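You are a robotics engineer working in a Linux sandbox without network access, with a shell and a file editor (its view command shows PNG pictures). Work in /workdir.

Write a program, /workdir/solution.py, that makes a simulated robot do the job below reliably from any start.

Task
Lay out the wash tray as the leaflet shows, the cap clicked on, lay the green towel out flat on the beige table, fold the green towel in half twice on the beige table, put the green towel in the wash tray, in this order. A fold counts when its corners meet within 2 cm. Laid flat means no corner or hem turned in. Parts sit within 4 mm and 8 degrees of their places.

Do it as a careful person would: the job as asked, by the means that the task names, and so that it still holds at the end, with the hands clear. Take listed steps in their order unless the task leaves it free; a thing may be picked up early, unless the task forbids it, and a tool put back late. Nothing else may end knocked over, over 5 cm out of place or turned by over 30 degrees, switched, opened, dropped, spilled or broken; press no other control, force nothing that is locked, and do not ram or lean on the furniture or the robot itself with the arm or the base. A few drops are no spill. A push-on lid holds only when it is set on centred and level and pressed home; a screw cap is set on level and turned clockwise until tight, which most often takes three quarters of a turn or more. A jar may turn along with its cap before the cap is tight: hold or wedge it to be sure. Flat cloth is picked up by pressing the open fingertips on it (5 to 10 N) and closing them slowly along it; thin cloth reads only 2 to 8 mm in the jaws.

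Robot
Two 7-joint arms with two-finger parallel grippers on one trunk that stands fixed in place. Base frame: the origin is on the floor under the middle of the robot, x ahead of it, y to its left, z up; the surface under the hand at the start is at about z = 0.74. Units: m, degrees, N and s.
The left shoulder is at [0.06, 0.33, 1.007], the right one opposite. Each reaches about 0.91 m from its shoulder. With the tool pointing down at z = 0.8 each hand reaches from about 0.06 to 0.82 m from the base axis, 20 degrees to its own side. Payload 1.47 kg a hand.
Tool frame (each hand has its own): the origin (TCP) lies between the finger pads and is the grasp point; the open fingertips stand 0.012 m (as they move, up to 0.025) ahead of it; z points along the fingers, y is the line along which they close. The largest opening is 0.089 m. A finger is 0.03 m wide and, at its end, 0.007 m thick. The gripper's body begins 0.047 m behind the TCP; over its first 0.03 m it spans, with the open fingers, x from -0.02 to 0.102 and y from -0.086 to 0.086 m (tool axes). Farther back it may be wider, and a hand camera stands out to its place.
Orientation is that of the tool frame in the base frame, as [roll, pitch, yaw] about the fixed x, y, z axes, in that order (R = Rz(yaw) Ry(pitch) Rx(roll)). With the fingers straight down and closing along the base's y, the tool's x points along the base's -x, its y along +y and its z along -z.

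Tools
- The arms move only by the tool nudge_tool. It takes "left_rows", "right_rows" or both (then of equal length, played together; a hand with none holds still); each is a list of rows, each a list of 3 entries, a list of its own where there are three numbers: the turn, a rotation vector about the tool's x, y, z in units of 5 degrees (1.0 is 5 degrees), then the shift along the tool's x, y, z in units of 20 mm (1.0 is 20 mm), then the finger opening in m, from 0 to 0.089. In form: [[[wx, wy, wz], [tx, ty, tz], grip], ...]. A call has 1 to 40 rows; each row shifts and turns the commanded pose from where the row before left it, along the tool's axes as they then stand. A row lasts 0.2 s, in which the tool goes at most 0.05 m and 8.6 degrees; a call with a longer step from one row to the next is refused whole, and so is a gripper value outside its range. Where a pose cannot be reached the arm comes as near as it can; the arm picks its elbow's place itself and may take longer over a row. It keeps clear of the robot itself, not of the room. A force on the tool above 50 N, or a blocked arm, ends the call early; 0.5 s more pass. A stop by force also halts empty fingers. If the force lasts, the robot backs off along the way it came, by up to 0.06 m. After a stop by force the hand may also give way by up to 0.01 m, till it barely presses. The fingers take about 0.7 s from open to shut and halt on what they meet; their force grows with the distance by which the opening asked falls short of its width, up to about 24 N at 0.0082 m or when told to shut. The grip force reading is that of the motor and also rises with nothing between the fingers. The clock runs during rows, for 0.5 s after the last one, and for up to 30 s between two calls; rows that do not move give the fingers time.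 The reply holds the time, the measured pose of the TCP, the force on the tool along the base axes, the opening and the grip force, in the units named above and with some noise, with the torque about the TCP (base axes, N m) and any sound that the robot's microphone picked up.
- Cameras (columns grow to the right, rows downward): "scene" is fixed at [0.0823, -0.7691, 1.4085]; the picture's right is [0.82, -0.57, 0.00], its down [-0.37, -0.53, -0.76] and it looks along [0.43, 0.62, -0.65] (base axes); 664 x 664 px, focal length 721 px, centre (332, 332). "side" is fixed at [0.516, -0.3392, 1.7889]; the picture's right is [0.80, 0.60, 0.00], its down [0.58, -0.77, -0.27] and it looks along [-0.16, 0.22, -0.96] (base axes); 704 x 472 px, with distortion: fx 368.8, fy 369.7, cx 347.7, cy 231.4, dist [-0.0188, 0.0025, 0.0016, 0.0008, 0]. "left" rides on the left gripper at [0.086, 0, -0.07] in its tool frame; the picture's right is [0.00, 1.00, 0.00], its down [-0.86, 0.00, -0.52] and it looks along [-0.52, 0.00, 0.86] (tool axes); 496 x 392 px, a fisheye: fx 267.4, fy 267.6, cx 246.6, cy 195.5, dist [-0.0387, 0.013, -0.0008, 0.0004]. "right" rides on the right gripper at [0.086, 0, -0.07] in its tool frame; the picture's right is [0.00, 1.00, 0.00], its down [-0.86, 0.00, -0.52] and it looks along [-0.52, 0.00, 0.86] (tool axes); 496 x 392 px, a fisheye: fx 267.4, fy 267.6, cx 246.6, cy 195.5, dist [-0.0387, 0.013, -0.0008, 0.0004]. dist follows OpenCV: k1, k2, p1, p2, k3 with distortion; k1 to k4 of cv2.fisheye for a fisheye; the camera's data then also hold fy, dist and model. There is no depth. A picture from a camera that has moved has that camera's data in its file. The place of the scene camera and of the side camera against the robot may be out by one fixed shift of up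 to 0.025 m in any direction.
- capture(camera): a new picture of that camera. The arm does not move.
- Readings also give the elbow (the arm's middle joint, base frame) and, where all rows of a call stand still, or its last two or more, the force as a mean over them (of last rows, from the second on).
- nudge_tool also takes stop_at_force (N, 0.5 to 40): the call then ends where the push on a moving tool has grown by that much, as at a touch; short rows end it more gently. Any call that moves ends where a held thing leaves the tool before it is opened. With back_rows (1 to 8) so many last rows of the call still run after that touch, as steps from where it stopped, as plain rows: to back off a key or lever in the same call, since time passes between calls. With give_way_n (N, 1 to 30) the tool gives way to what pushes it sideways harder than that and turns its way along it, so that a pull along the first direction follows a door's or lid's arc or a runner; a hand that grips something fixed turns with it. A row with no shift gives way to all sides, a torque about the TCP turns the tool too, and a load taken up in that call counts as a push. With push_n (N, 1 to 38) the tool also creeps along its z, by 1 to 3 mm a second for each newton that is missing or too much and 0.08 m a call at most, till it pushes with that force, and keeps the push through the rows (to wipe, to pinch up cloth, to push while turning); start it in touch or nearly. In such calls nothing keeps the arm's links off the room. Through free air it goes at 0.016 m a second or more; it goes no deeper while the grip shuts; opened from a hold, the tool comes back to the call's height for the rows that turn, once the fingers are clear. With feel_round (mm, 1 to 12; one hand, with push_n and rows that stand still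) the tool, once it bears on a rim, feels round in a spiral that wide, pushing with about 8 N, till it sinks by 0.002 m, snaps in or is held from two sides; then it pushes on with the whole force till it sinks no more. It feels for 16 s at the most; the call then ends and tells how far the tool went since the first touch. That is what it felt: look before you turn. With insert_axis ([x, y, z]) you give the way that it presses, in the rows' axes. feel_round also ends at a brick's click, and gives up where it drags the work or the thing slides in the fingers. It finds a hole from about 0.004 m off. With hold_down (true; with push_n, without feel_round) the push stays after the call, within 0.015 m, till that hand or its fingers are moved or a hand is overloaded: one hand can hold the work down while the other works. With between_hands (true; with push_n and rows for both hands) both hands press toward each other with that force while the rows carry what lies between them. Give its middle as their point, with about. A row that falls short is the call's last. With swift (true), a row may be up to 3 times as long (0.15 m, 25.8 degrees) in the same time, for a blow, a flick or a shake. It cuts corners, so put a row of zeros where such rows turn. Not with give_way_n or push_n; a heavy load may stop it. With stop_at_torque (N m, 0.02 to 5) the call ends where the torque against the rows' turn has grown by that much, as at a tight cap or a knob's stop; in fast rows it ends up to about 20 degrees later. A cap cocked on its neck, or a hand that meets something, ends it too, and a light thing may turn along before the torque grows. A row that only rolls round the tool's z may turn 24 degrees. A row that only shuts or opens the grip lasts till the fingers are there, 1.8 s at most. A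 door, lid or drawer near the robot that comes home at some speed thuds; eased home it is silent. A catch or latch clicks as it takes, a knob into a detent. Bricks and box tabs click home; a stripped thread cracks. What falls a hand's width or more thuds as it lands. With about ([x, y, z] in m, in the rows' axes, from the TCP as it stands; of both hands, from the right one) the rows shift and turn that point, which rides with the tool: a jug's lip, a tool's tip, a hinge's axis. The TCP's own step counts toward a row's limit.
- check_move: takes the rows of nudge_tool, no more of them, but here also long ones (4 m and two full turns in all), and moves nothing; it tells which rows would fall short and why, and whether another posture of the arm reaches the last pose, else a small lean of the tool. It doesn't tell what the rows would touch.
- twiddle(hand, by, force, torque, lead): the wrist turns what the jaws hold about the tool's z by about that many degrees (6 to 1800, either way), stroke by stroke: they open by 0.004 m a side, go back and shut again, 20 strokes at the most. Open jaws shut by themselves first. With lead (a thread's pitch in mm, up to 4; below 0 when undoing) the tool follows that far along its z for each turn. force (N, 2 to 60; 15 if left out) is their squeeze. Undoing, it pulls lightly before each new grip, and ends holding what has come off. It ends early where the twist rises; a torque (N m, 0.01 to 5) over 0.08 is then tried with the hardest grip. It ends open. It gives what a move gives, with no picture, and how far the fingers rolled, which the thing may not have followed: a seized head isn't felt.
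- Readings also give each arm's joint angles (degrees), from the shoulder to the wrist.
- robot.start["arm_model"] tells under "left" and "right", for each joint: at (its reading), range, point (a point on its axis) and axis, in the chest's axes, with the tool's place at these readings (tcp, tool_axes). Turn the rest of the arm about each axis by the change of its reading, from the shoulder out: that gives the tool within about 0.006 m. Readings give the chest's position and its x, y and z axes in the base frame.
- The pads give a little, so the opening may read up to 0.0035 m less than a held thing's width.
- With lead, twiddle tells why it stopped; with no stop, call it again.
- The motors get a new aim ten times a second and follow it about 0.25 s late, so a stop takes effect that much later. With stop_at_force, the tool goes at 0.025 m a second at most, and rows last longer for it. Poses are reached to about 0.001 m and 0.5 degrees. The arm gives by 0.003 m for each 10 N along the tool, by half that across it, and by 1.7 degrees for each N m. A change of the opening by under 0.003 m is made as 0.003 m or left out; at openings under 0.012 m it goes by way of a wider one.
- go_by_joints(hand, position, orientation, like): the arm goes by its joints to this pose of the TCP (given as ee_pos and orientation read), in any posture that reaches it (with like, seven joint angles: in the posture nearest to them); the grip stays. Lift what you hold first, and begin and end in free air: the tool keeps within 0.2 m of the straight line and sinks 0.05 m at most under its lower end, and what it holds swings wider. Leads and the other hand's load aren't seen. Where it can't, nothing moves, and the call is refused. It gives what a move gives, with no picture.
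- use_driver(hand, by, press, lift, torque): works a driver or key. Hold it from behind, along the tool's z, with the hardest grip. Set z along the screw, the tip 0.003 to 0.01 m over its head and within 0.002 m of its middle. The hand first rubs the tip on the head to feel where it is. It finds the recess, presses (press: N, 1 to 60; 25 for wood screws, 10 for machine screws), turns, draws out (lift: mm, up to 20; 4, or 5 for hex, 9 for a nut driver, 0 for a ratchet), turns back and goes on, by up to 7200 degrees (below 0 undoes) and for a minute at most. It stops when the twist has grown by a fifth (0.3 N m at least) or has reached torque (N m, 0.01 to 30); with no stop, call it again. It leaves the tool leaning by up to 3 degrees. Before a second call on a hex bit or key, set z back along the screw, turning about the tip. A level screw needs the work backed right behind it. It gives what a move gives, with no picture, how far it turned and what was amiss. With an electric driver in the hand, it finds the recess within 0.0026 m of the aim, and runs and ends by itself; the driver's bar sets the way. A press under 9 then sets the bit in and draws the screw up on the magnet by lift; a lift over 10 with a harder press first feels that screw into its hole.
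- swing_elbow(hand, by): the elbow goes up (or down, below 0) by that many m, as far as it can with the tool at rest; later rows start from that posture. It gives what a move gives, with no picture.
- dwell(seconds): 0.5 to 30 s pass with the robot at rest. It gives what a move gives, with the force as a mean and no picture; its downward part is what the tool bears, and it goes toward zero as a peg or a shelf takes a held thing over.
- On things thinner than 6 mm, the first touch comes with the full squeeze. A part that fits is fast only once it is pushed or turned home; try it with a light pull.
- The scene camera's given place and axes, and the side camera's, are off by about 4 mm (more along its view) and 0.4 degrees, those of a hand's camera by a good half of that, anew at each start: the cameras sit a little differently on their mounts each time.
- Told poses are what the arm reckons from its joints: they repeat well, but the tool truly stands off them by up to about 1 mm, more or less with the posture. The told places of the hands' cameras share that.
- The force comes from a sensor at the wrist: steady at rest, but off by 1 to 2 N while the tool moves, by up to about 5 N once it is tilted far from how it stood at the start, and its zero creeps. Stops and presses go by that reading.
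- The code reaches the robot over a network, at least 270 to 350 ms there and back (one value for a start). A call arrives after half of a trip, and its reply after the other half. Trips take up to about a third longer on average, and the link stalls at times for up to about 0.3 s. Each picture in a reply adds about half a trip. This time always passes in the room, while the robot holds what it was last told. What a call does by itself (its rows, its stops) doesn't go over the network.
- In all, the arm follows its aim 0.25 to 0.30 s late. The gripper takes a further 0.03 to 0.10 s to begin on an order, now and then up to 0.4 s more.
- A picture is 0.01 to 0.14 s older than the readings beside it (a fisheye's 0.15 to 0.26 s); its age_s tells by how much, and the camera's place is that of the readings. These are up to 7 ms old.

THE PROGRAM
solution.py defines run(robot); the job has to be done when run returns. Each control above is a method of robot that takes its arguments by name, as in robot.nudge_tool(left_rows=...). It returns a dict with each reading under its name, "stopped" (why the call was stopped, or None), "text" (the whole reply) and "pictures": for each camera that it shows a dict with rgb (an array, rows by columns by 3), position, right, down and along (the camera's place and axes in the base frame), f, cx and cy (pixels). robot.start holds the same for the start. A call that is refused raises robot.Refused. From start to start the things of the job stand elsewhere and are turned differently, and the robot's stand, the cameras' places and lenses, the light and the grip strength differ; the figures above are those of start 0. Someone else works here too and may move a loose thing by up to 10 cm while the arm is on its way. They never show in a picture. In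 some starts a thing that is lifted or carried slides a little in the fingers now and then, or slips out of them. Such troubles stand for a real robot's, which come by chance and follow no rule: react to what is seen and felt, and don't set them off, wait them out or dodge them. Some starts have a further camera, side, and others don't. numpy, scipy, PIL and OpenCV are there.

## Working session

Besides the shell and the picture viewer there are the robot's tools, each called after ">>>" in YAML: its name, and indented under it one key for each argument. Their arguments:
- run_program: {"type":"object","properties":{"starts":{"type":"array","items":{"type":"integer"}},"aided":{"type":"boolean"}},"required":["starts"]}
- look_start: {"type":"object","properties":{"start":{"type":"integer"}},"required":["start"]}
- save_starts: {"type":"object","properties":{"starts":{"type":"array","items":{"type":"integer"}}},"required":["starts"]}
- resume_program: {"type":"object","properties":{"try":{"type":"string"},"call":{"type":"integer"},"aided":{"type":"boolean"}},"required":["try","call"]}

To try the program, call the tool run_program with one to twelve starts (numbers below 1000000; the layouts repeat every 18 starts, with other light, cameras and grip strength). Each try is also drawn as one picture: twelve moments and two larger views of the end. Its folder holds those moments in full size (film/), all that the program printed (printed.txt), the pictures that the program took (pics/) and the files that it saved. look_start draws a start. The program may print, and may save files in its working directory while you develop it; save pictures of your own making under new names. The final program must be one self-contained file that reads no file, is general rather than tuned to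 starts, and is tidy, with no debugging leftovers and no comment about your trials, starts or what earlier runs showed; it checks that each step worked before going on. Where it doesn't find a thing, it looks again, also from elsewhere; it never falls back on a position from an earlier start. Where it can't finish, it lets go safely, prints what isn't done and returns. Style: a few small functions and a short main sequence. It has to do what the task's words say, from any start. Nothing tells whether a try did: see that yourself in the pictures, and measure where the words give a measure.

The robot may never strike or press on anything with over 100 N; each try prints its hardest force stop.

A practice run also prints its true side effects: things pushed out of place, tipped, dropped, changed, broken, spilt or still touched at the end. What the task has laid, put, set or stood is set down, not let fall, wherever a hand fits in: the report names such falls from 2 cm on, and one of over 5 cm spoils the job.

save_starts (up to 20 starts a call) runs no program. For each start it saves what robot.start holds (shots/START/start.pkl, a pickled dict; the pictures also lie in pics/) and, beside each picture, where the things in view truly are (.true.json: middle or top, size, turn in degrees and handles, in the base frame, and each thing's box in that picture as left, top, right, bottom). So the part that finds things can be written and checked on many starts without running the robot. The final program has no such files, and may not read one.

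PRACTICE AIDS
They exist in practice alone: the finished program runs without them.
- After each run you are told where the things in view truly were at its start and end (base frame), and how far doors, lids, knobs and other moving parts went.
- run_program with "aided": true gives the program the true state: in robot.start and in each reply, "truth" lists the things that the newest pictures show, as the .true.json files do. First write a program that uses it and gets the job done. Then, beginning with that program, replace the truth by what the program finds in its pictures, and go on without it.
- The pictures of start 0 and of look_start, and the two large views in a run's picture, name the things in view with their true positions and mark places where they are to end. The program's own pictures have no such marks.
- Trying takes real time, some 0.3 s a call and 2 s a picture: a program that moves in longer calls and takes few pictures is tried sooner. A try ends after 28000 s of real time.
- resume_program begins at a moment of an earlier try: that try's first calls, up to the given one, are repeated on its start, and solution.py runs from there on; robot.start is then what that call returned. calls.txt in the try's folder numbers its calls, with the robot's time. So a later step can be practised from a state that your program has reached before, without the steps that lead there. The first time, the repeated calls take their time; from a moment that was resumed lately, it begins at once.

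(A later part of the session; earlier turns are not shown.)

View /workdir/v/b.png

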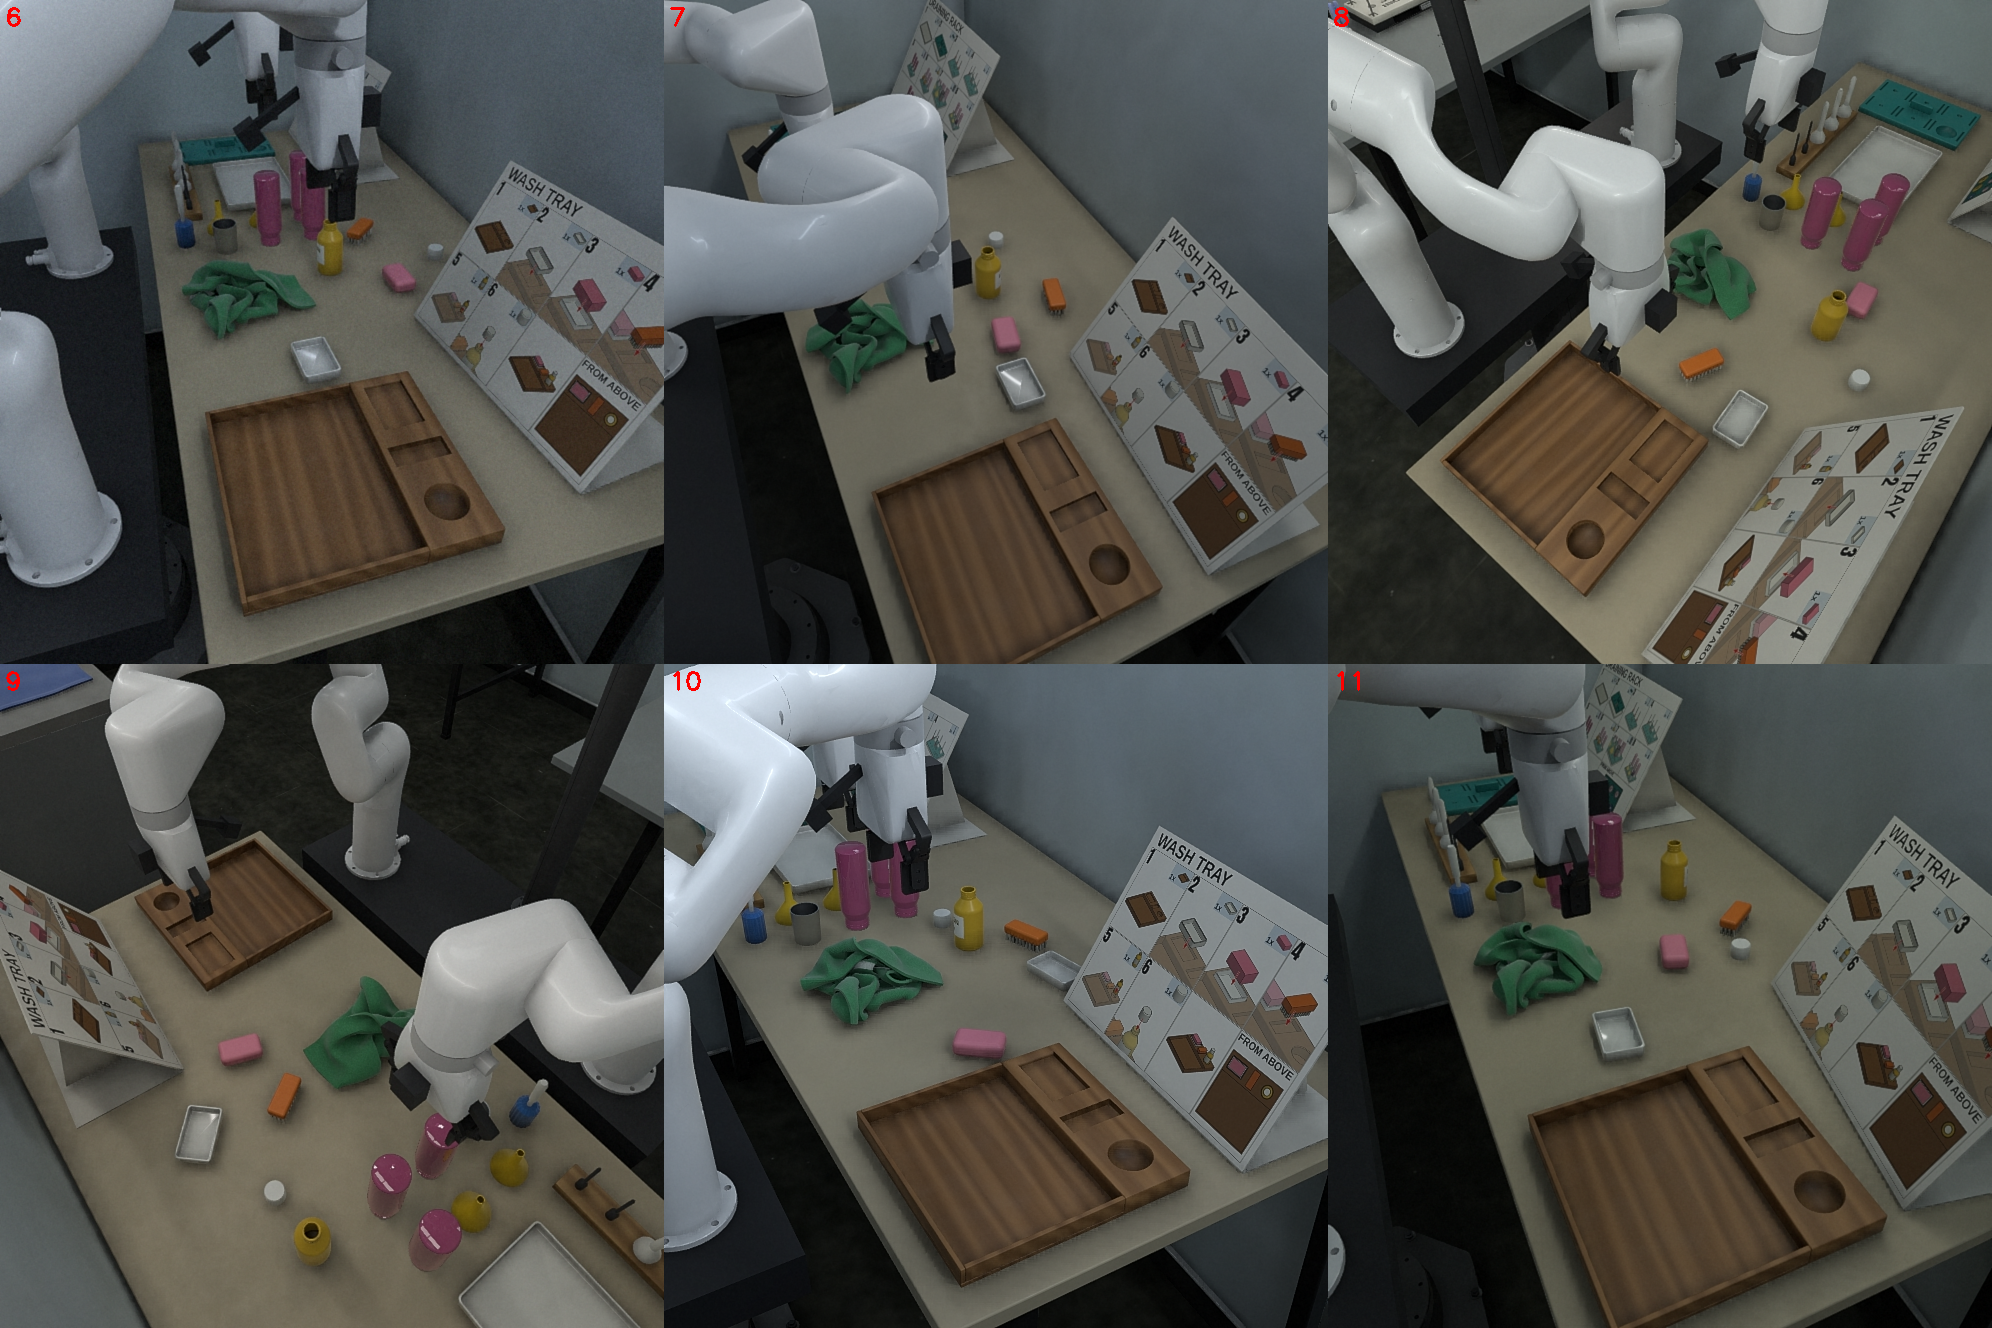

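```bash
cd /workdir; cat > base.py <<'E'
import numpy as np, cv2, pickle
from scipy.spatial.transform import Rotation as Rot

def rot(rpy): return Rot.from_euler('xyz', rpy, degrees=True).as_matrix()
def down(yaw=0.0, pitch=0.0):
    """fingers down; yaw 0: camera toward the robot. pitch>0 tips the fingers forward"""
    return Rot.from_euler('z', yaw, degrees=True).as_matrix() @ Rot.from_euler('y', -pitch, degrees=True).as_matrix() @ np.diag([-1.0, 1, -1])

class Rig:
    def __init__(s, robot):
        s.r = robot; s.last = robot.start
        s.grip = {h: min(0.089,max(0,robot.start[h+'_finger_gap'])) for h in ('left','right')}
        s.n = 0
    def pose(s, h):
        return np.array(s.last[h+'_ee_pos']), rot(s.last[h+'_orientation'])
    def rows(s, h, way, step=0.04, turn=8.0, n=None):
        p, R = s.pose(h); out = []
        for q, Q, g in way:
            q = p if q is None else np.array(q, float); Q = R if Q is None else Q
            if g is not None: s.grip[h] = g
            w = Rot.from_matrix(R.T @ Q).as_rotvec()
            k = n or max(1, int(np.ceil(max(np.linalg.norm(q-p)/step, np.degrees(np.linalg.norm(w))/turn))))
            dR = Rot.from_rotvec(w/k).as_matrix(); d = (q-p)/k
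            for i in range(k):
                out.append([(np.degrees(w)/k/5).tolist(), (R.T @ d/0.02).tolist(), s.grip[h]])
                R = R @ dR
            p = q
        return out
    def go(s, h, q=None, Q=None, g=None, step=0.04, n=None, **kw):
        rows = s.rows(h, [(q, Q, g)], step, n=n)
        for i in range(0, len(rows), 40):
            s.last = s.r.nudge_tool(**{h+'_rows': rows[i:i+40]}, **kw)
            if s.last['stopped']: print('stopped', s.last['stopped']); break
        return s.last
    def snap(s, cam, name=None):
        r = s.r.capture(camera=cam); pic = r['pictures'][cam]
        if name: pickle.dump((pic, r.get('truth')), open(name+'.pkl','wb'))
        return pic
E
cat > e1.py <<'E'
def run(robot):
    g = Rig(robot)
    print(robot.start.get('truth'))
    r = g.go('right', [0.42,-0.39,1.02], down(0,25))
    print(r['text']); print(r.keys(), r['pictures'].keys())
    p=g.snap('right','leaf1')
    g.go('right', [0.55,-0.30,0.97], down(0,25)); g.snap('right','leaf2')
    g.go('right', [0.55,-0.46,0.97], down(0,25)); g.snap('right','leaf3')
    r=g.go('right', [0.48,-0.39,0.90], down(0,0)); g.snap('right','tray1')
    print(r['text'])
    r=g.go('right', [0.48,-0.39,0.90], down(90,0)); 
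    print(r['text'])
    r=g.go('right', [0.48,-0.39,0.90], down(0,0)); 
    r=g.go('right', [0.36,0.0,0.92], down(0,-20)); g.snap('right','towel1')
    print(r['text'])
    c=robot.check_move(right_rows=[[[0,0,0],[-30,0,0],0.08]])
    print(c)
E
cat base.py e1.py > solution.py
```

```text
(no output)
```

>>> run_program:
  starts: [0]
  aided: true

```text
start 0: the program ran to its end; ended at 19 s after 13 calls; force stops 0; side effects: none; picture: runs/002_start0/film.png
truly, at the start (base frame, m): white soap dish middle [0.528, -0.166, 0.749], turned -150.0 degrees; pink soap middle [0.727, 0.026, 0.753], turned -154.0 degrees; orange hand scrubber middle [0.603, -0.041, 0.755], turned -97.0 degrees; yellow lotion bottle middle [0.631, 0.252, 0.793], turned -22.0 degrees; white push cap middle [0.737, -0.072, 0.751], turned 62.0 degrees; green towel middle [0.339, 0.038, 0.766], its own corners [[0.343, 0.023, 0.743], [0.319, -0.077, 0.755], [0.277, 0.118, 0.743], [0.441, 0.013, 0.753]], 23% lying open; beige table top [0.547, 0.183, 0.74], turned 90.0 degrees; wash tray top [0.351, -0.39, 0.746], turned 90.0 degrees; pink fridge bottle middle [0.445, 0.26, 0.815], turned 90.0 degrees; pink fridge bottle middle [0.54, 0.26, 0.815], turned 90.0 degrees; steel brush cup middle [0.35, 0.25, 0.77], turned -90.0 degrees; pink fridge bottle middle [0.54, 0.35, 0.815], turned 90.0 degrees; small yellow funnel middle [0.445, 0.35, 0.775], turned 90.0 degrees; short bottle brush middle [0.272, 0.295, 0.806], turned -90.0 degrees; small yellow funnel middle [0.35, 0.34, 0.775], turned 90.0 degrees; black funnel peg middle [0.295, 0.425, 0.795], turned -90.0 degrees
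truly, at the end (base frame, m): white soap dish middle [0.528, -0.166, 0.749], turned -150.0 degrees; pink soap middle [0.727, 0.026, 0.753], turned -154.0 degrees; orange hand scrubber middle [0.603, -0.041, 0.755], turned -97.0 degrees; yellow lotion bottle middle [0.631, 0.252, 0.793], turned -22.0 degrees; white push cap middle [0.737, -0.072, 0.751], turned 62.0 degrees; green towel middle [0.339, 0.038, 0.766], its own corners [[0.343, 0.023, 0.743], [0.319, -0.077, 0.755], [0.277, 0.118, 0.743], [0.441, 0.013, 0.753]], 23% lying open; beige table top [0.547, 0.183, 0.74], turned 90.0 degrees; wash tray top [0.351, -0.39, 0.746], turned 90.0 degrees; pink fridge bottle middle [0.445, 0.26, 0.815], turned 90.0 degrees; pink fridge bottle middle [0.54, 0.26, 0.815], turned 90.0 degrees; steel brush cup middle [0.35, 0.25, 0.77], turned -90.0 degrees; pink fridge bottle middle [0.54, 0.35, 0.815], turned 90.0 degrees; small yellow funnel middle [0.445, 0.35, 0.775], turned 90.0 degrees; short bottle brush middle [0.272, 0.295, 0.806], turned -90.0 degrees; small yellow funnel middle [0.35, 0.34, 0.775], turned 90.0 degrees; black funnel peg middle [0.295, 0.425, 0.795], turned -90.0 degrees
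d 0.0 degrees; no clear posture reaches the last pose from here)', 'truth': [{'name': 'white soap dish', 'centre': [0.528, -0.166, 0.749], 'size': [0.09, 0.058, 0.018], 'yaw': -150.0, 'tilt': 0, 'foot_top_z': [0.74, 0.758]}, {'name': 'pink soap', 'centre': [0.727, 0.026, 0.753], 'size': [0.074, 0.044, 0.026], 'yaw': -154.0, 'tilt': 0, 'foot_top_z': [0.74, 0.766]}, {'name': 'orange hand scrubber', 'centre': [0.603, -0.041, 0.755], 'size': [0.032, 0.076, 0.03], 'yaw': -97.0, 'tilt': 0, 'foot_top_z': [0.74, 0.77]}, {'name': 'yellow lotion bottle', 'centre': [0.631, 0.252, 0.793], 'size': [0.05, 0.05, 0.106], 'yaw': -22.0, 'tilt': 0, 'foot_top_z': [0.74, 0.846]}, {'name': 'white push cap', 'centre': [0.737, -0.072, 0.751], 'size': [0.033, 0.033, 0.023], 'yaw': 62.0, 'tilt': 0, 'foot_top_z': [0.74, 0.763]}, {'name': 'green towel', 'centre': [0.339, 0.038, 0.766], 'corners': [[0.243, 0.075, 0.753], [0.319, -0.077, 0.755], [0.441, 0.013, 0.753], [0.396, 0.111, 0.757]], 'top_z': 0.815, 'own_corners': [[0.343, 0.023, 0.743], [0.319, -0.077, 0.755], [0.277, 0.118, 0.743], [0.441, 0.013, 0.753]], 'lies_open': 0.23}, {'name': 'beige table', 'top': [0.547, 0.183, 0.74], 'size': [1.515, 0.685], 'yaw': 90.0}, {'name': 'wash tray', 'top': [0.351, -0.39, 0.746], 'size': [0.278, 0.205], 'yaw': 90.0}, {'name': 'pink fridge bottle', 'centre': [0.445, 0.26, 0.815], 'size': [0.053, 0.053, 0.15], 'yaw': 90.0, 'tilt': 180, 'foot_top_z': [0.74, 0.89]}, {'name': 'pink fridge bottle', 'centre': [0.54, 0.26, 0.815], 'size': [0.053, 0.053, 0.15], 'yaw': 90.0, 'tilt': 180, 'foot_top_z': [0.74, 0.89]}, {'name': 'steel brush cup', 'centre': [0.35, 0.25, 0.77], 'size': [0.049, 0.049, 0.06], 'yaw': -90.0, 'tilt': 0, 'foot_top_z': [0.74, 0.8]}, {'name': 'pink fridge bottle', 'centre': [0.54, 0.35, 0.815],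 'size': [0.053, 0.053, 0.15], 'yaw': 90.0, 'tilt': 180, 'foot_top_z': [0.74, 0.89]}, {'name': 'small yellow funnel', 'centre': [0.445, 0.35, 0.775], 'size': [0.058, 0.058, 0.07], 'yaw': 90.0, 'tilt': 180, 'foot_top_z': [0.74, 0.81]}, {'name': 'short bottle brush', 'centre': [0.272, 0.295, 0.806], 'size': [0.036, 0.036, 0.132], 'yaw': -90.0, 'tilt': 0, 'foot_top_z': [0.74, 0.872]}, {'name': 'small yellow funnel', 'centre': [0.35, 0.34, 0.775], 'size': [0.058, 0.058, 0.07], 'yaw': 90.0, 'tilt': 180, 'foot_top_z': [0.74, 0.81]}, {'name': 'black funnel peg', 'centre': [0.295, 0.425, 0.795], 'size': [0.014, 0.014, 0.095], 'yaw': -90.0, 'tilt': 0, 'foot_top_z': [0.748, 0.843]}], 'pictures': {}}
```

```bash
cd /workdir; ls -R runs/002_start0 | head -60; cat runs/002_start0/calls.txt; cut -c1-600 runs/002_start0/printed.txt | tail -n +2
```

```text
runs/002_start0:
calls.txt
film
film.png
leaf1.pkl
leaf2.pkl
leaf3.pkl
pics
printed.txt
solution.py
towel1.pkl
tray1.pkl

runs/002_start0/film:
00_0s.png
01_0s.png
02_5s.png
03_5s.png
04_5s.png
05_12s.png
06_12s.png
07_17s.png
08_17s.png
09_17s.png
10_19s.png
11_19s.png

runs/002_start0/pics:
000_left.json
000_left.png
000_right.json
000_right.png
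000_scene.json
000_scene.png
000_side.json
000_side.png
002_right.json
002_right.png
004_right.json
004_right.png
007_right.json
007_right.png
009_right.json
009_right.png
015_right.json
015_right.png
1 2.3 s nudge_tool
2 2.6 s capture
3 4.7 s nudge_tool
4 5.1 s capture
5 7.3 s nudge_tool
6 7.6 s capture
7 9.4 s nudge_tool
8 9.8 s capture
9 12.3 s nudge_tool
10 14.4 s nudge_tool
11 17.5 s nudge_tool
12 17.8 s capture
13 18.4 s check_move
t: 2.3
left_ee_pos: [0.4405, 0.1412, 0.9928]
left_orientation: [-180.0, 0.0, 180.0]
left_force: [0.1, 0.0, -0.2]
left_wrist_torque: [-0.01, 0.01, 0.0]
left_finger_gap: 0.0888
left_grasp_force: 0.1
left_joint angles: [39.9, -9.7, -12.7, 122.9, -2.3, 66.6, -151.7]
left_elbow: [0.0679, 0.338, 1.3042]
right_ee_pos: [0.4195, -0.3906, 1.02]
right_orientation: [-179.9, 25.1, -179.8]
right_force: [-0.1, 0.1, -0.3]
right_wrist_torque: [-0.01, -0.03, -0.01]
right_finger_gap: 0.0888
right_grasp_force: 0.0
right_joint angles: [37.8, -55.7, -39.8, 149.6, -41.7, 56.9, -158.1]
right_elbow: [-0.0929, -0.4911, 1.2051]
right joints allow a turn about the tool's z of: [360.0, -30.0]
chest position: [-0.0001, -0.0001, 1.0071]
chest axes: [[1.0, -0.0001, 0.0], [0.0001, 1.0, 0.0], [0.0, 0.0, 1.0]]
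dict_keys(['stopped', 'text', 't', 'left_ee_pos', 'left_orientation', 'left_force', 'left_wrist_torque', 'left_finger_gap', 'left_grasp_force', 'left_joint angles', 'left_elbow', 'right_ee_pos', 'right_orientation', 'right_force', 'right_wrist_torque', 'right_finger_gap', 'right_grasp_force', 'right_joint angles', 'right_elbow', "right joints allow a turn about the tool's z of", 'chest position', 'chest axes', 'truth', 'pictures']) dict_keys([])
t: 9.4
left_ee_pos: [0.4405, 0.1413, 0.9928]
left_orientation: [-180.0, 0.0, -179.9]
left_force: [0.0, 0.0, -0.4]
left_wrist_torque: [-0.01, 0.01, -0.01]
left_finger_gap: 0.0888
left_grasp_force: 0.1
left_joint angles: [39.8, -9.7, -12.7, 122.9, -2.3, 66.6, -151.7]
left_elbow: [0.0679, 0.338, 1.3042]
right_ee_pos: [0.4792, -0.3899, 0.9007]
right_orientation: [180.0, -0.1, 179.8]
right_force: [-0.2, 0.0, -0.3]
right_wrist_torque: [-0.01, -0.02, 0.0]
right_finger_gap: 0.0888
right_grasp_force: 0.0
right_joint angles: [77.2, -27.0, -80.1, 131.1, -31.7, 58.3, -163.5]
right_elbow: [0.083, -0.463, 1.2721]
right joints allow a turn about the tool's z of: [360.0, -30.0]
chest position: [-0.0001, -0.0002, 1.0071]
chest axes: [[1.0, 0.0, 0.0], [0.0, 1.0, 0.0001], [0.0, -0.0001, 1.0]]
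t: 12.3
left_ee_pos: [0.4406, 0.1414, 0.9928]
left_orientation: [-180.0, 0.0, -179.9]
left_force: [0.1, -0.1, -0.3]
left_wrist_torque: [0.0, 0.02, 0.0]
left_finger_gap: 0.0888
left_grasp_force: 0.0
left_joint angles: [39.9, -9.7, -12.7, 122.9, -2.3, 66.6, -151.7]
left_elbow: [0.0679, 0.338, 1.3042]
right_ee_pos: [0.4798, -0.3881, 0.8998]
right_orientation: [179.7, 0.1, -137.4]
right_force: [-0.2, 0.2, -0.3]
right_wrist_torque: [-0.03, -0.02, 0.01]
right_finger_gap: 0.0888
right_grasp_force: 0.2
right_joint angles: [112.2, -115.9, -52.0, 125.0, -92.9, 134.6, -175.5]
right_elbow: [0.2029, -0.572, 0.9081]
right hand out of reach, approached as far as the arm can: row 7 (row 7: joint 2, 7 at its end (1 is at the shoulder); short by 0.001 m and 7.0 degrees)
right joints allow a turn about the tool's z of: [350.0, 0.0]
chest position: [0.0, -0.0001, 1.0071]
chest axes: [[1.0, 0.0001, 0.0], [-0.0001, 1.0, 0.0], [0.0, 0.0, 1.0]]
t: 17.5
left_ee_pos: [0.4406, 0.1414, 0.9928]
left_orientation: [-180.0, 0.0, 180.0]
left_force: [0.1, 0.1, -0.1]
left_wrist_torque: [-0.02, 0.02, -0.01]
left_finger_gap: 0.0888
left_grasp_force: 0.0
left_joint angles: [39.8, -9.7, -12.7, 122.9, -2.3, 66.6, -151.7]
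left_elbow: [0.0679, 0.338, 1.3042]
right_ee_pos: [0.361, 0.0005, 0.9199]
right_orientation: [-179.8, -19.9, 179.6]
right_force: [0.2, 0.1, 0.0]
right_wrist_torque: [-0.02, 0.02, 0.01]
right_finger_gap: 0.0888
right_grasp_force: 0.0
right_joint angles: [156.5, -82.7, -73.9, 106.7, -57.7, 103.8, -89.2]
right_elbow: [0.3452, -0.399, 1.0588]
right joints allow a turn about the tool's z of: [310.0, -90.0]
chest position: [-0.0001, -0.0001, 1.0071]
chest axes: [[1.0, 0.0001, 0.0], [-0.0001, 1.0, 0.0], [0.0, 0.0, 1.0]]
{'stopped': None, 'text': 'right hand would fall short: row 1 (row 1: joint 1 at its end (1 is at the shoulder); short by 0.384 m and 0.0 degrees; no clear posture reaches the last pose from here)', 'right hand would fall short': 'row 1 (row 1: joint 1 at its end (1 is at the shoulder); short by 0.384 m and 0.0 degrees; no clear posture reaches the last pose from here)', 'truth': [{'name': 'white soap dish', 'centre': [0.528, -0.166, 0.749], 'size': [0.09, 0.058, 0.018], 'yaw': -150.0, 'tilt': 0, 'foot_top_z': [0.74, 0.758]}, {'name': 'pink soap', 'centre': [0.727, 0.026, 0.753], 'size': [0.07
```

```bash
cd /workdir; python3 -c "
import cv2,numpy as np
d='runs/002_start0/pics/'
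ims=[cv2.resize(cv2.imread(d+f'{k}_right.png')[::-1,::-1],None,fx=1.8,fy=1.8,interpolation=cv2.INTER_CUBIC) for k in ['004','007','009','015']]
cv2.imwrite('v/a.png',np.vstack([np.hstack(ims[:2]),np.hstack(ims[2:])]))"
```

```text
(no output)
```

View /workdir/v/a.png

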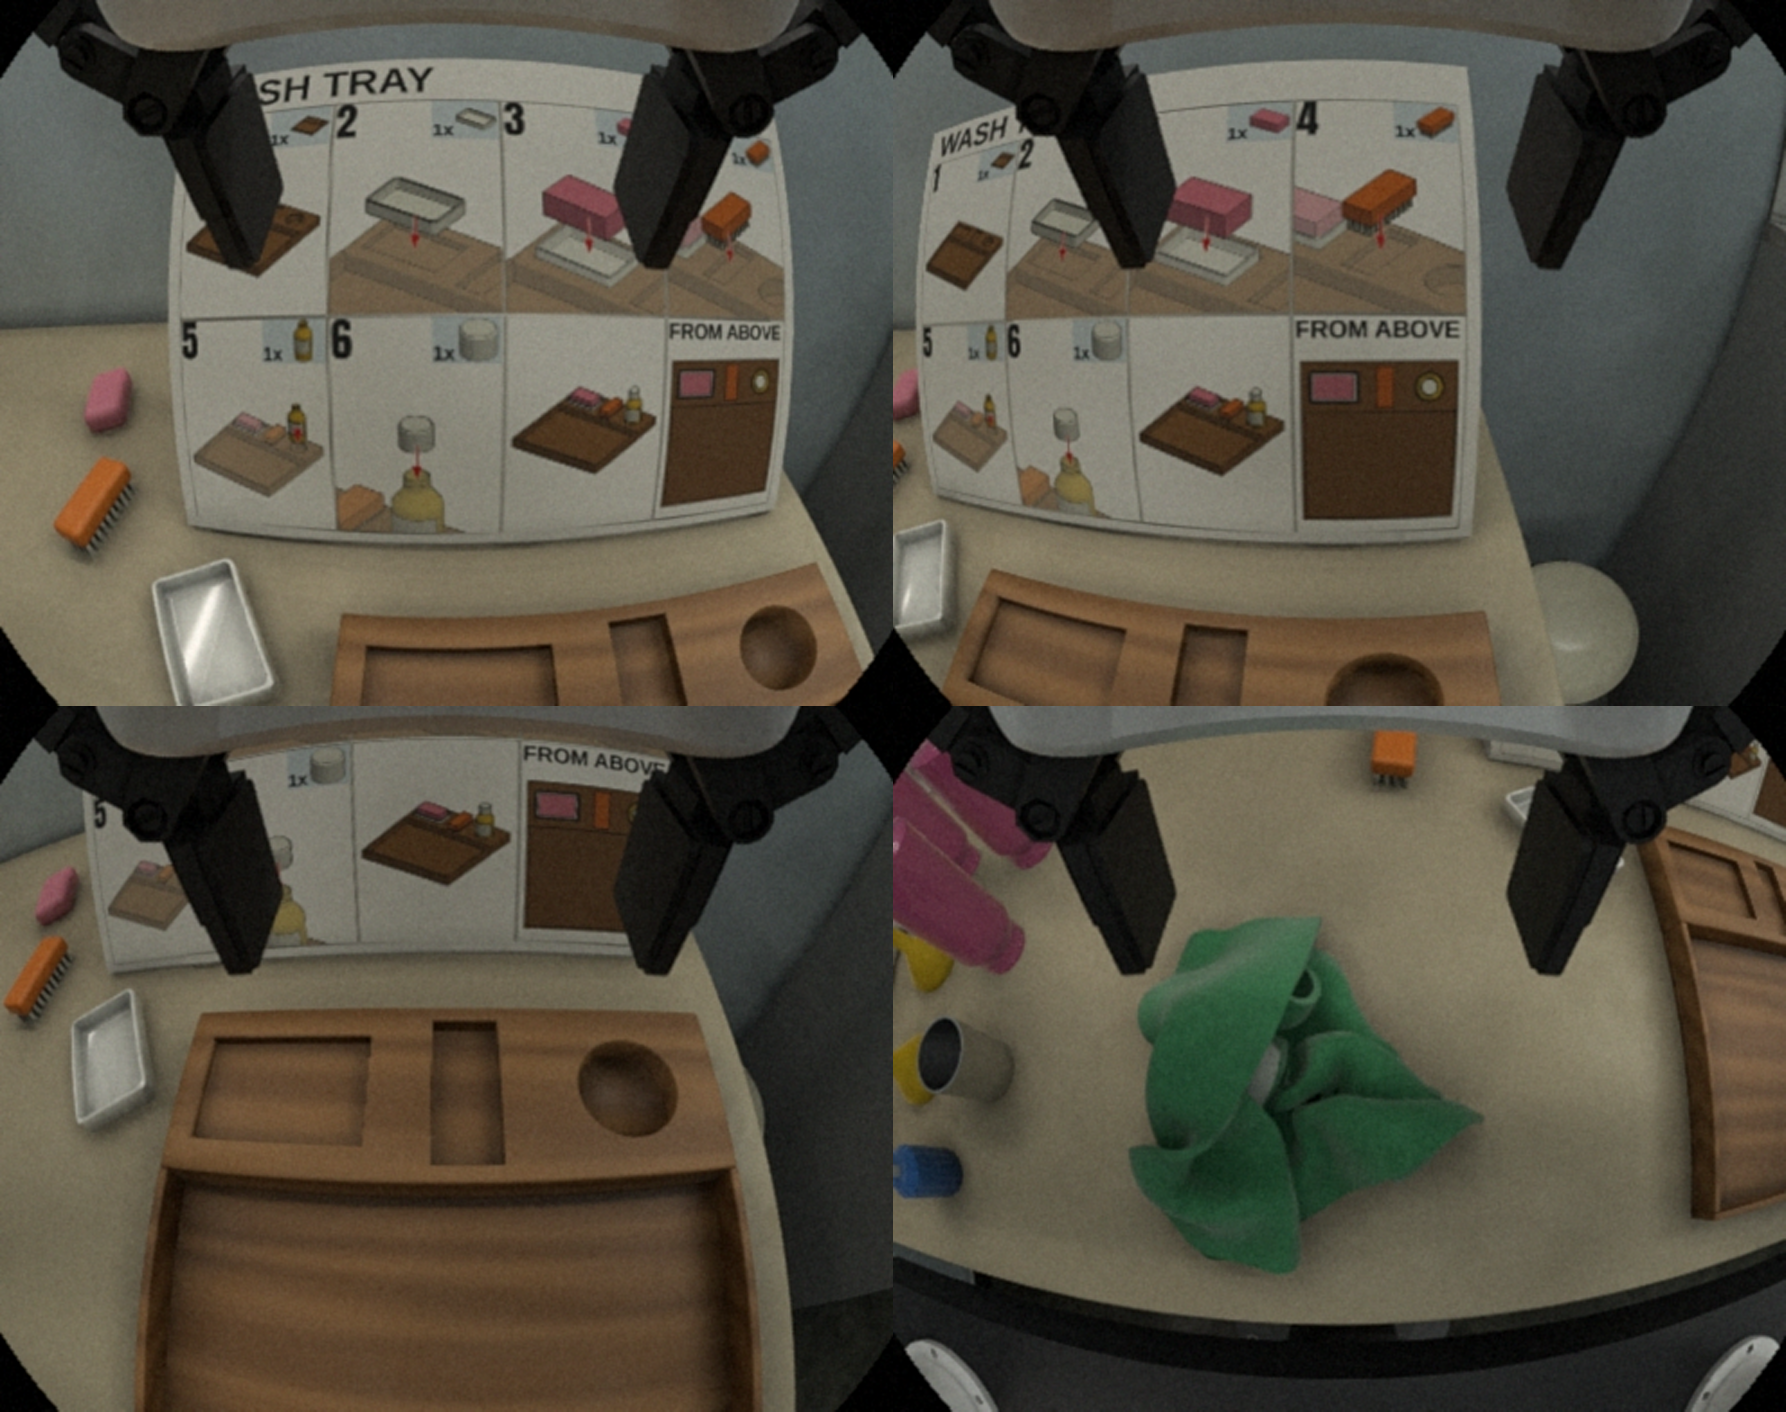

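```bash
cd /workdir; cat > base.py <<'E'
import numpy as np, cv2, pickle
from scipy.spatial.transform import Rotation as Rot
np.set_printoptions(precision=4, suppress=True)
def rot(rpy): return Rot.from_euler('xyz', rpy, degrees=True).as_matrix()
def down(yaw=0.0, pitch=0.0, roll=0.0):
    """fingers down; yaw 0: camera toward the robot. pitch>0 tips the fingers forward"""
    return Rot.from_euler('ZYX', [yaw,-pitch,roll], degrees=True).as_matrix() @ np.diag([-1.0, 1, -1])
def tip(gap): return 0.012+np.sqrt(0.055**2-(0.035465-(0.089-gap)/2)**2)-0.042039

class Rig:
    def __init__(s, robot):
        s.r = robot; s.last = robot.start
        s.grip = {h: (0.089 if robot.start[h+'_finger_gap']>0.085 else 0 if robot.start[h+'_grasp_force']>5 else robot.start[h+'_finger_gap']) for h in ('left','right')}
    def pose(s, h):
        return np.array(s.last[h+'_ee_pos']), rot(s.last[h+'_orientation'])
    def count(s,h,q,Q,step,turn=8.0):
        p,R=s.pose(h)
        d=0 if q is None else np.linalg.norm(np.array(q)-p)/step
        a=0 if Q is None else np.degrees(Rot.from_matrix(R.T@Q).magnitude())/turn
        return max(1,int(np.ceil(max(d,a))))
    def rows(s, h, q, Q, g, k):
        p, R = s.pose(h); out = []
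        q = p if q is None else np.array(q, float); Q = R if Q is None else Q
        g0=s.grip[h]
        if g is not None: s.grip[h] = g
        w = Rot.from_matrix(R.T @ Q).as_rotvec()
        dR = Rot.from_rotvec(w/k).as_matrix(); d = (q-p)/k
        for i in range(k):
            out.append([(np.degrees(w)/k/5).tolist(), (R.T @ d/0.02).tolist(), float(g0+(s.grip[h]-g0)*(i+1)/k)])
            R = R @ dR
        return out
    def both(s, step=0.04, n=None, kw={}, **t):
        t={h:(list(v)+[None]*3)[:3] for h,v in t.items()}
        k=n or max(s.count(h,v[0],v[1],step) for h,v in t.items())
        rows={h+'_rows':s.rows(h,*v,k) for h,v in t.items()}
        for i in range(0,k,40):
            s.last=s.r.nudge_tool(**{h:r[i:i+40] for h,r in rows.items()},**kw)
            if s.last['stopped']: print('stopped', s.last['stopped']); break
        for k_ in s.last:
            if 'reach' in k_ or 'sound' in k_ or 'heard' in k_: print(k_, s.last[k_])
        return s.last
    def go(s, h, q=None, Q=None, g=None, step=0.04, n=None, **kw):
        return s.both(step,n,kw,**{h:(q,Q,g)})
    def snap(s, cam, name=None):
        r = s.r.capture(camera=cam); pic = r['pictures'][cam]
        if name: pickle.dump((pic, r.get('truth')), open(name+'.pkl','wb'))
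        if 'truth' in r: s.truth=r['truth']
        return pic
    def show(s,tag,*hs):
        for h in hs or ('left','right'):
            L=s.last
            print(tag,h,'t',L['t'],L[h+'_ee_pos'],'F',L[h+'_force'],'gap',L[h+'_finger_gap'],L[h+'_grasp_force'],L[h+'_joint angles'])
        for t in s.last.get('truth') or []:
            if t['name']=='green towel': print('   towel',t['own_corners'],t['lies_open'],t['top_z'])
E
cat > e1.py <<'E'
import time
def pinch(g,h,xy,yaw,gap=0.04):
    g.go(h,[*xy,0.86],down(yaw),gap)
    g.go(h,[*xy,0.79]); g.show('above',h)
    g.go(h,[*xy,0.755],stop_at_force=4); g.show('touch',h)
    g.go(h,n=3,push_n=7); g.show('press',h); print(g.last['text'][-500:])
    g.go(h,g=0.0,n=10,push_n=7); g.show('shut',h)
    g.snap(h)
def run(robot):
    g = Rig(robot)
    pinch(g,'right',[0.325,-0.058],-80)
    g.snap('scene')
    g.go('right',[0.325,-0.058,0.85]); g.show('lift','right'); g.snap('right')
    g.go('right',[0.38,0.0,1.22]); g.show('lift','right'); g.snap('scene'); g.snap('side')
    g.go('left',[0.38,0.30,1.02],down(-20,30)); 
    g.go('right',[0.40,-0.15,0.80],step=0.02); g.show('lay','right'); g.snap('scene'); g.snap('side')
E
cat base.py e1.py > solution.py
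```

```text
(no output)
```

>>> run_program:
  starts: [0]
  aided: true

```text
start 0: the program ran to its end; ended at 27 s after 16 calls; force stops 0; side effects: hw towel is still touched; picture: runs/003_start0/film.png
truly, at the start (base frame, m): white soap dish middle [0.528, -0.166, 0.749], turned -150.0 degrees; pink soap middle [0.727, 0.026, 0.753], turned -154.0 degrees; orange hand scrubber middle [0.603, -0.041, 0.755], turned -97.0 degrees; yellow lotion bottle middle [0.631, 0.252, 0.793], turned -22.0 degrees; white push cap middle [0.737, -0.072, 0.751], turned 62.0 degrees; green towel middle [0.339, 0.038, 0.766], its own corners [[0.343, 0.023, 0.743], [0.319, -0.077, 0.755], [0.277, 0.118, 0.743], [0.441, 0.013, 0.753]], 23% lying open; beige table top [0.547, 0.183, 0.74], turned 90.0 degrees; wash tray top [0.351, -0.39, 0.746], turned 90.0 degrees; pink fridge bottle middle [0.445, 0.26, 0.815], turned 90.0 degrees; pink fridge bottle middle [0.54, 0.26, 0.815], turned 90.0 degrees; steel brush cup middle [0.35, 0.25, 0.77], turned -90.0 degrees; pink fridge bottle middle [0.54, 0.35, 0.815], turned 90.0 degrees; small yellow funnel middle [0.445, 0.35, 0.775], turned 90.0 degrees; short bottle brush middle [0.272, 0.295, 0.806], turned -90.0 degrees; small yellow funnel middle [0.35, 0.34, 0.775], turned 90.0 degrees; black funnel peg middle [0.295, 0.425, 0.795], turned -90.0 degrees
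truly, at the end (base frame, m): white soap dish middle [0.528, -0.166, 0.749], turned -150.0 degrees; pink soap middle [0.727, 0.026, 0.753], turned -154.0 degrees; orange hand scrubber middle [0.603, -0.041, 0.755], turned -97.0 degrees; yellow lotion bottle middle [0.631, 0.252, 0.793], turned -22.0 degrees; white push cap middle [0.737, -0.072, 0.751], turned 62.0 degrees; green towel middle [0.402, -0.051, 0.765], its own corners [[0.404, -0.072, 0.742], [0.406, -0.174, 0.779], [0.335, -0.078, 0.743], [0.441, 0.025, 0.744]], 24% lying open; beige table top [0.547, 0.183, 0.74], turned 90.0 degrees; wash tray top [0.351, -0.39, 0.746], turned 90.0 degrees; pink fridge bottle middle [0.445, 0.26, 0.815], turned 90.0 degrees; wash tray middle [0.395, -0.39, 0.754], turned -90.0 degrees; pink fridge bottle middle [0.54, 0.26, 0.815], turned 90.0 degrees; pink fridge bottle middle [0.54, 0.35, 0.815], turned 90.0 degrees; steel brush cup middle [0.35, 0.25, 0.77], turned -90.0 degrees; small yellow funnel middle [0.35, 0.34, 0.775], turned 90.0 degrees; short bottle brush middle [0.272, 0.295, 0.806], turned -90.0 degrees; small yellow funnel middle [0.445, 0.35, 0.775], turned 90.0 degrees
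above right t 4.0 [0.3249, -0.0578, 0.7908] F [0.3, 0.2, 0.1] gap 0.0395 0.1 [50.3, 2.9, -4.5, 147.4, 0.3, 29.7, -54.5]
   towel [[0.343, 0.023, 0.743], [0.322, -0.078, 0.754], [0.277, 0.118, 0.743], [0.441, 0.013, 0.753]] 0.23 0.815
stopped stopped in row 1 (right hand): the force on the tool changed by as much as was asked; the commanded pose now lies on the row's line, as far along as the tool got
touch right t 6.2 [0.3257, -0.057, 0.7673] F [-0.3, -0.3, 2.0] gap 0.0395 0.5 [49.9, 7.2, -3.9, 147.6, 1.2, 25.1, -55.2]
   towel [[0.344, 0.023, 0.743], [0.318, -0.081, 0.748], [0.277, 0.118, 0.743], [0.441, 0.012, 0.753]] 0.23 0.815
press right t 7.7 [0.3256, -0.057, 0.7665] F [-0.7, -0.8, 6.6] gap 0.04 0.6 [49.8, 7.3, -3.9, 147.7, 1.4, 24.8, -55.4]
   towel [[0.344, 0.023, 0.743], [0.319, -0.081, 0.747], [0.277, 0.118, 0.743], [0.441, 0.012, 0.753]] 0.23 0.815
s: [0.3256, -0.057, 0.7665]
right_orientation: [179.9, -0.2, 100.1]
right_force: [-0.7, -0.8, 6.6]
right_mean force: [-0.58, -0.37, 5.32]
right_wrist_torque: [0.06, 0.08, 0.02]
right_finger_gap: 0.04
right_grasp_force: 0.6
right_joint angles: [49.8, 7.3, -3.9, 147.7, 1.4, 24.8, -55.4]
right_elbow: [0.12, -0.2639, 1.291]
right joints allow a turn about the tool's z of: [270.0, -120.0]
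chest position: [-0.0002, -0.0001, 1.0071]
chest axes: [[1.0, 0.0, 0.0001], [0.0, 1.0, 0.0], [-0.0001, 0.0, 1.0]]
shut right t 11.3 [0.3266, -0.0565, 0.7682] F [-0.2, 0.8, 6.5] gap 0.0081 14.7 [49.6, 7.1, -3.7, 147.7, 1.5, 24.8, -55.5]
   towel [[0.352, 0.02, 0.743], [0.334, -0.079, 0.747], [0.271, 0.117, 0.743], [0.441, 0.014, 0.754]] 0.23 0.813
lift right t 13.9 [0.3235, -0.0589, 0.8467] F [-0.1, 0.1, -0.6] gap 0.0076 14.1 [49.1, -6.2, -3.3, 145.8, -0.5, 40.3, -53.8]
   towel [[0.355, 0.003, 0.743], [0.328, -0.082, 0.825], [0.248, 0.109, 0.747], [0.418, 0.023, 0.754]] 0.26 0.862
lift right t 17.3 [0.3809, 0.0015, 1.2193] F [-0.3, -0.1, -0.7] gap 0.0076 13.5 [46.7, 5.2, -0.8, 68.3, 0.2, 106.5, -54.2]
   towel [[0.385, 0.036, 1.075], [0.385, -0.022, 1.197], [0.328, -0.016, 0.924], [0.433, 0.073, 0.855]] 0.14 1.234
lay right t 25.8 [0.4015, -0.1519, 0.8013] F [-0.2, 0.1, 0.0] gap 0.0076 14.2 [40.0, 2.0, -12.4, 146.1, 1.1, 31.9, -73.3]
   towel [[0.404, -0.072, 0.742], [0.406, -0.174, 0.779], [0.335, -0.078, 0.743], [0.441, 0.025, 0.744]] 0.24 0.821
```

```bash
cd /workdir; ls runs; ls runs/*3_start0/pics
```

```text
002_start0
003_start0
000_left.json
000_left.png
000_right.json
000_right.png
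000_scene.json
000_scene.png
000_side.json
000_side.png
008_right.json
008_right.png
009_scene.json
009_scene.png
011_right.json
011_right.png
014_scene.json
014_scene.png
015_side.json
015_side.png
019_scene.json
019_scene.png
020_side.json
020_side.png
```

```bash
cd /workdir; ls -l --time-style=full-iso runs/002_start0 runs/003_start0 runs/003_start0/pics| cut -c30-; cat > m.py <<'E'
import cv2,numpy as np,sys
# m.py out cols height files...
out=sys.argv[1]; cols=int(sys.argv[2]); H=int(sys.argv[3]); ims=[]
for f in sys.argv[4:]:
    im=cv2.imread(f)
    if im.shape[:2]==(392,496): im=im[::-1,::-1]
    im=cv2.resize(im,None,fx=H/im.shape[0],fy=H/im.shape[0],interpolation=cv2.INTER_AREA if H<im.shape[0] else cv2.INTER_CUBIC)
    cv2.putText(im,f.split('/')[-1][:-4],(5,18),0,0.55,(0,255,255),1); ims.append(im)
rows=[np.hstack(ims[i:i+cols]) for i in range(0,len(ims),cols)]
W=max(r.shape[1] for r in rows)
cv2.imwrite(out,np.vstack([np.pad(r,((0,0),(0,W-r.shape[1]),(0,0))) for r in rows]))
E
d=runs/003_start0/pics; python3 m.py v/a.png 3 450 $d/008*.png $d/011*.png $d/009*.png $d/014*.png $d/015*.png $d/019*.png
```

```text
41 1970-01-01 00:00:00.000000000 +0000 calls.txt
96 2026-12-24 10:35:39.762803349 +0000 film
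05 1970-01-01 00:00:00.000000000 +0000 film.png
03 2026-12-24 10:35:08.454802029 +0000 leaf1.pkl
01 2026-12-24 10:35:12.935741769 +0000 leaf2.pkl
01 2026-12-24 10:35:17.355957441 +0000 leaf3.pkl
96 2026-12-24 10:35:30.928757929 +0000 pics
56 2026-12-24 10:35:31.850803016 +0000 printed.txt
42 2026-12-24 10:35:01.828716465 +0000 solution.py
10 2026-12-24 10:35:30.939162626 +0000 towel1.pkl
01 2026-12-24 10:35:20.765932660 +0000 tray1.pkl



02 1970-01-01 00:00:00.000000000 +0000 calls.txt
96 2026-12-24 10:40:16.126815006 +0000 film
72 1970-01-01 00:00:00.000000000 +0000 film.png
96 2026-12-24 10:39:57.129508280 +0000 pics
23 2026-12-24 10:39:50.235040119 +0000 printed.txt
26 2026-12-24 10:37:50.806895998 +0000 solution.py



70 1970-01-01 00:00:00.000000000 +0000 000_left.json
90 1970-01-01 00:00:00.000000000 +0000 000_left.png
74 1970-01-01 00:00:00.000000000 +0000 000_right.json
31 1970-01-01 00:00:00.000000000 +0000 000_right.png
97 1970-01-01 00:00:00.000000000 +0000 000_scene.json
65 1970-01-01 00:00:00.000000000 +0000 000_scene.png
74 1970-01-01 00:00:00.000000000 +0000 000_side.json
03 1970-01-01 00:00:00.000000000 +0000 000_side.png
74 1970-01-01 00:00:00.000000000 +0000 008_right.json
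73 1970-01-01 00:00:00.000000000 +0000 008_right.png
97 1970-01-01 00:00:00.000000000 +0000 009_scene.json
15 1970-01-01 00:00:00.000000000 +0000 009_scene.png
73 1970-01-01 00:00:00.000000000 +0000 011_right.json
60 1970-01-01 00:00:00.000000000 +0000 011_right.png
97 1970-01-01 00:00:00.000000000 +0000 014_scene.json
82 1970-01-01 00:00:00.000000000 +0000 014_scene.png
74 1970-01-01 00:00:00.000000000 +0000 015_side.json
40 1970-01-01 00:00:00.000000000 +0000 015_side.png
97 1970-01-01 00:00:00.000000000 +0000 019_scene.json
07 1970-01-01 00:00:00.000000000 +0000 019_scene.png
74 1970-01-01 00:00:00.000000000 +0000 020_side.json
76 1970-01-01 00:00:00.000000000 +0000 020_side.png
```

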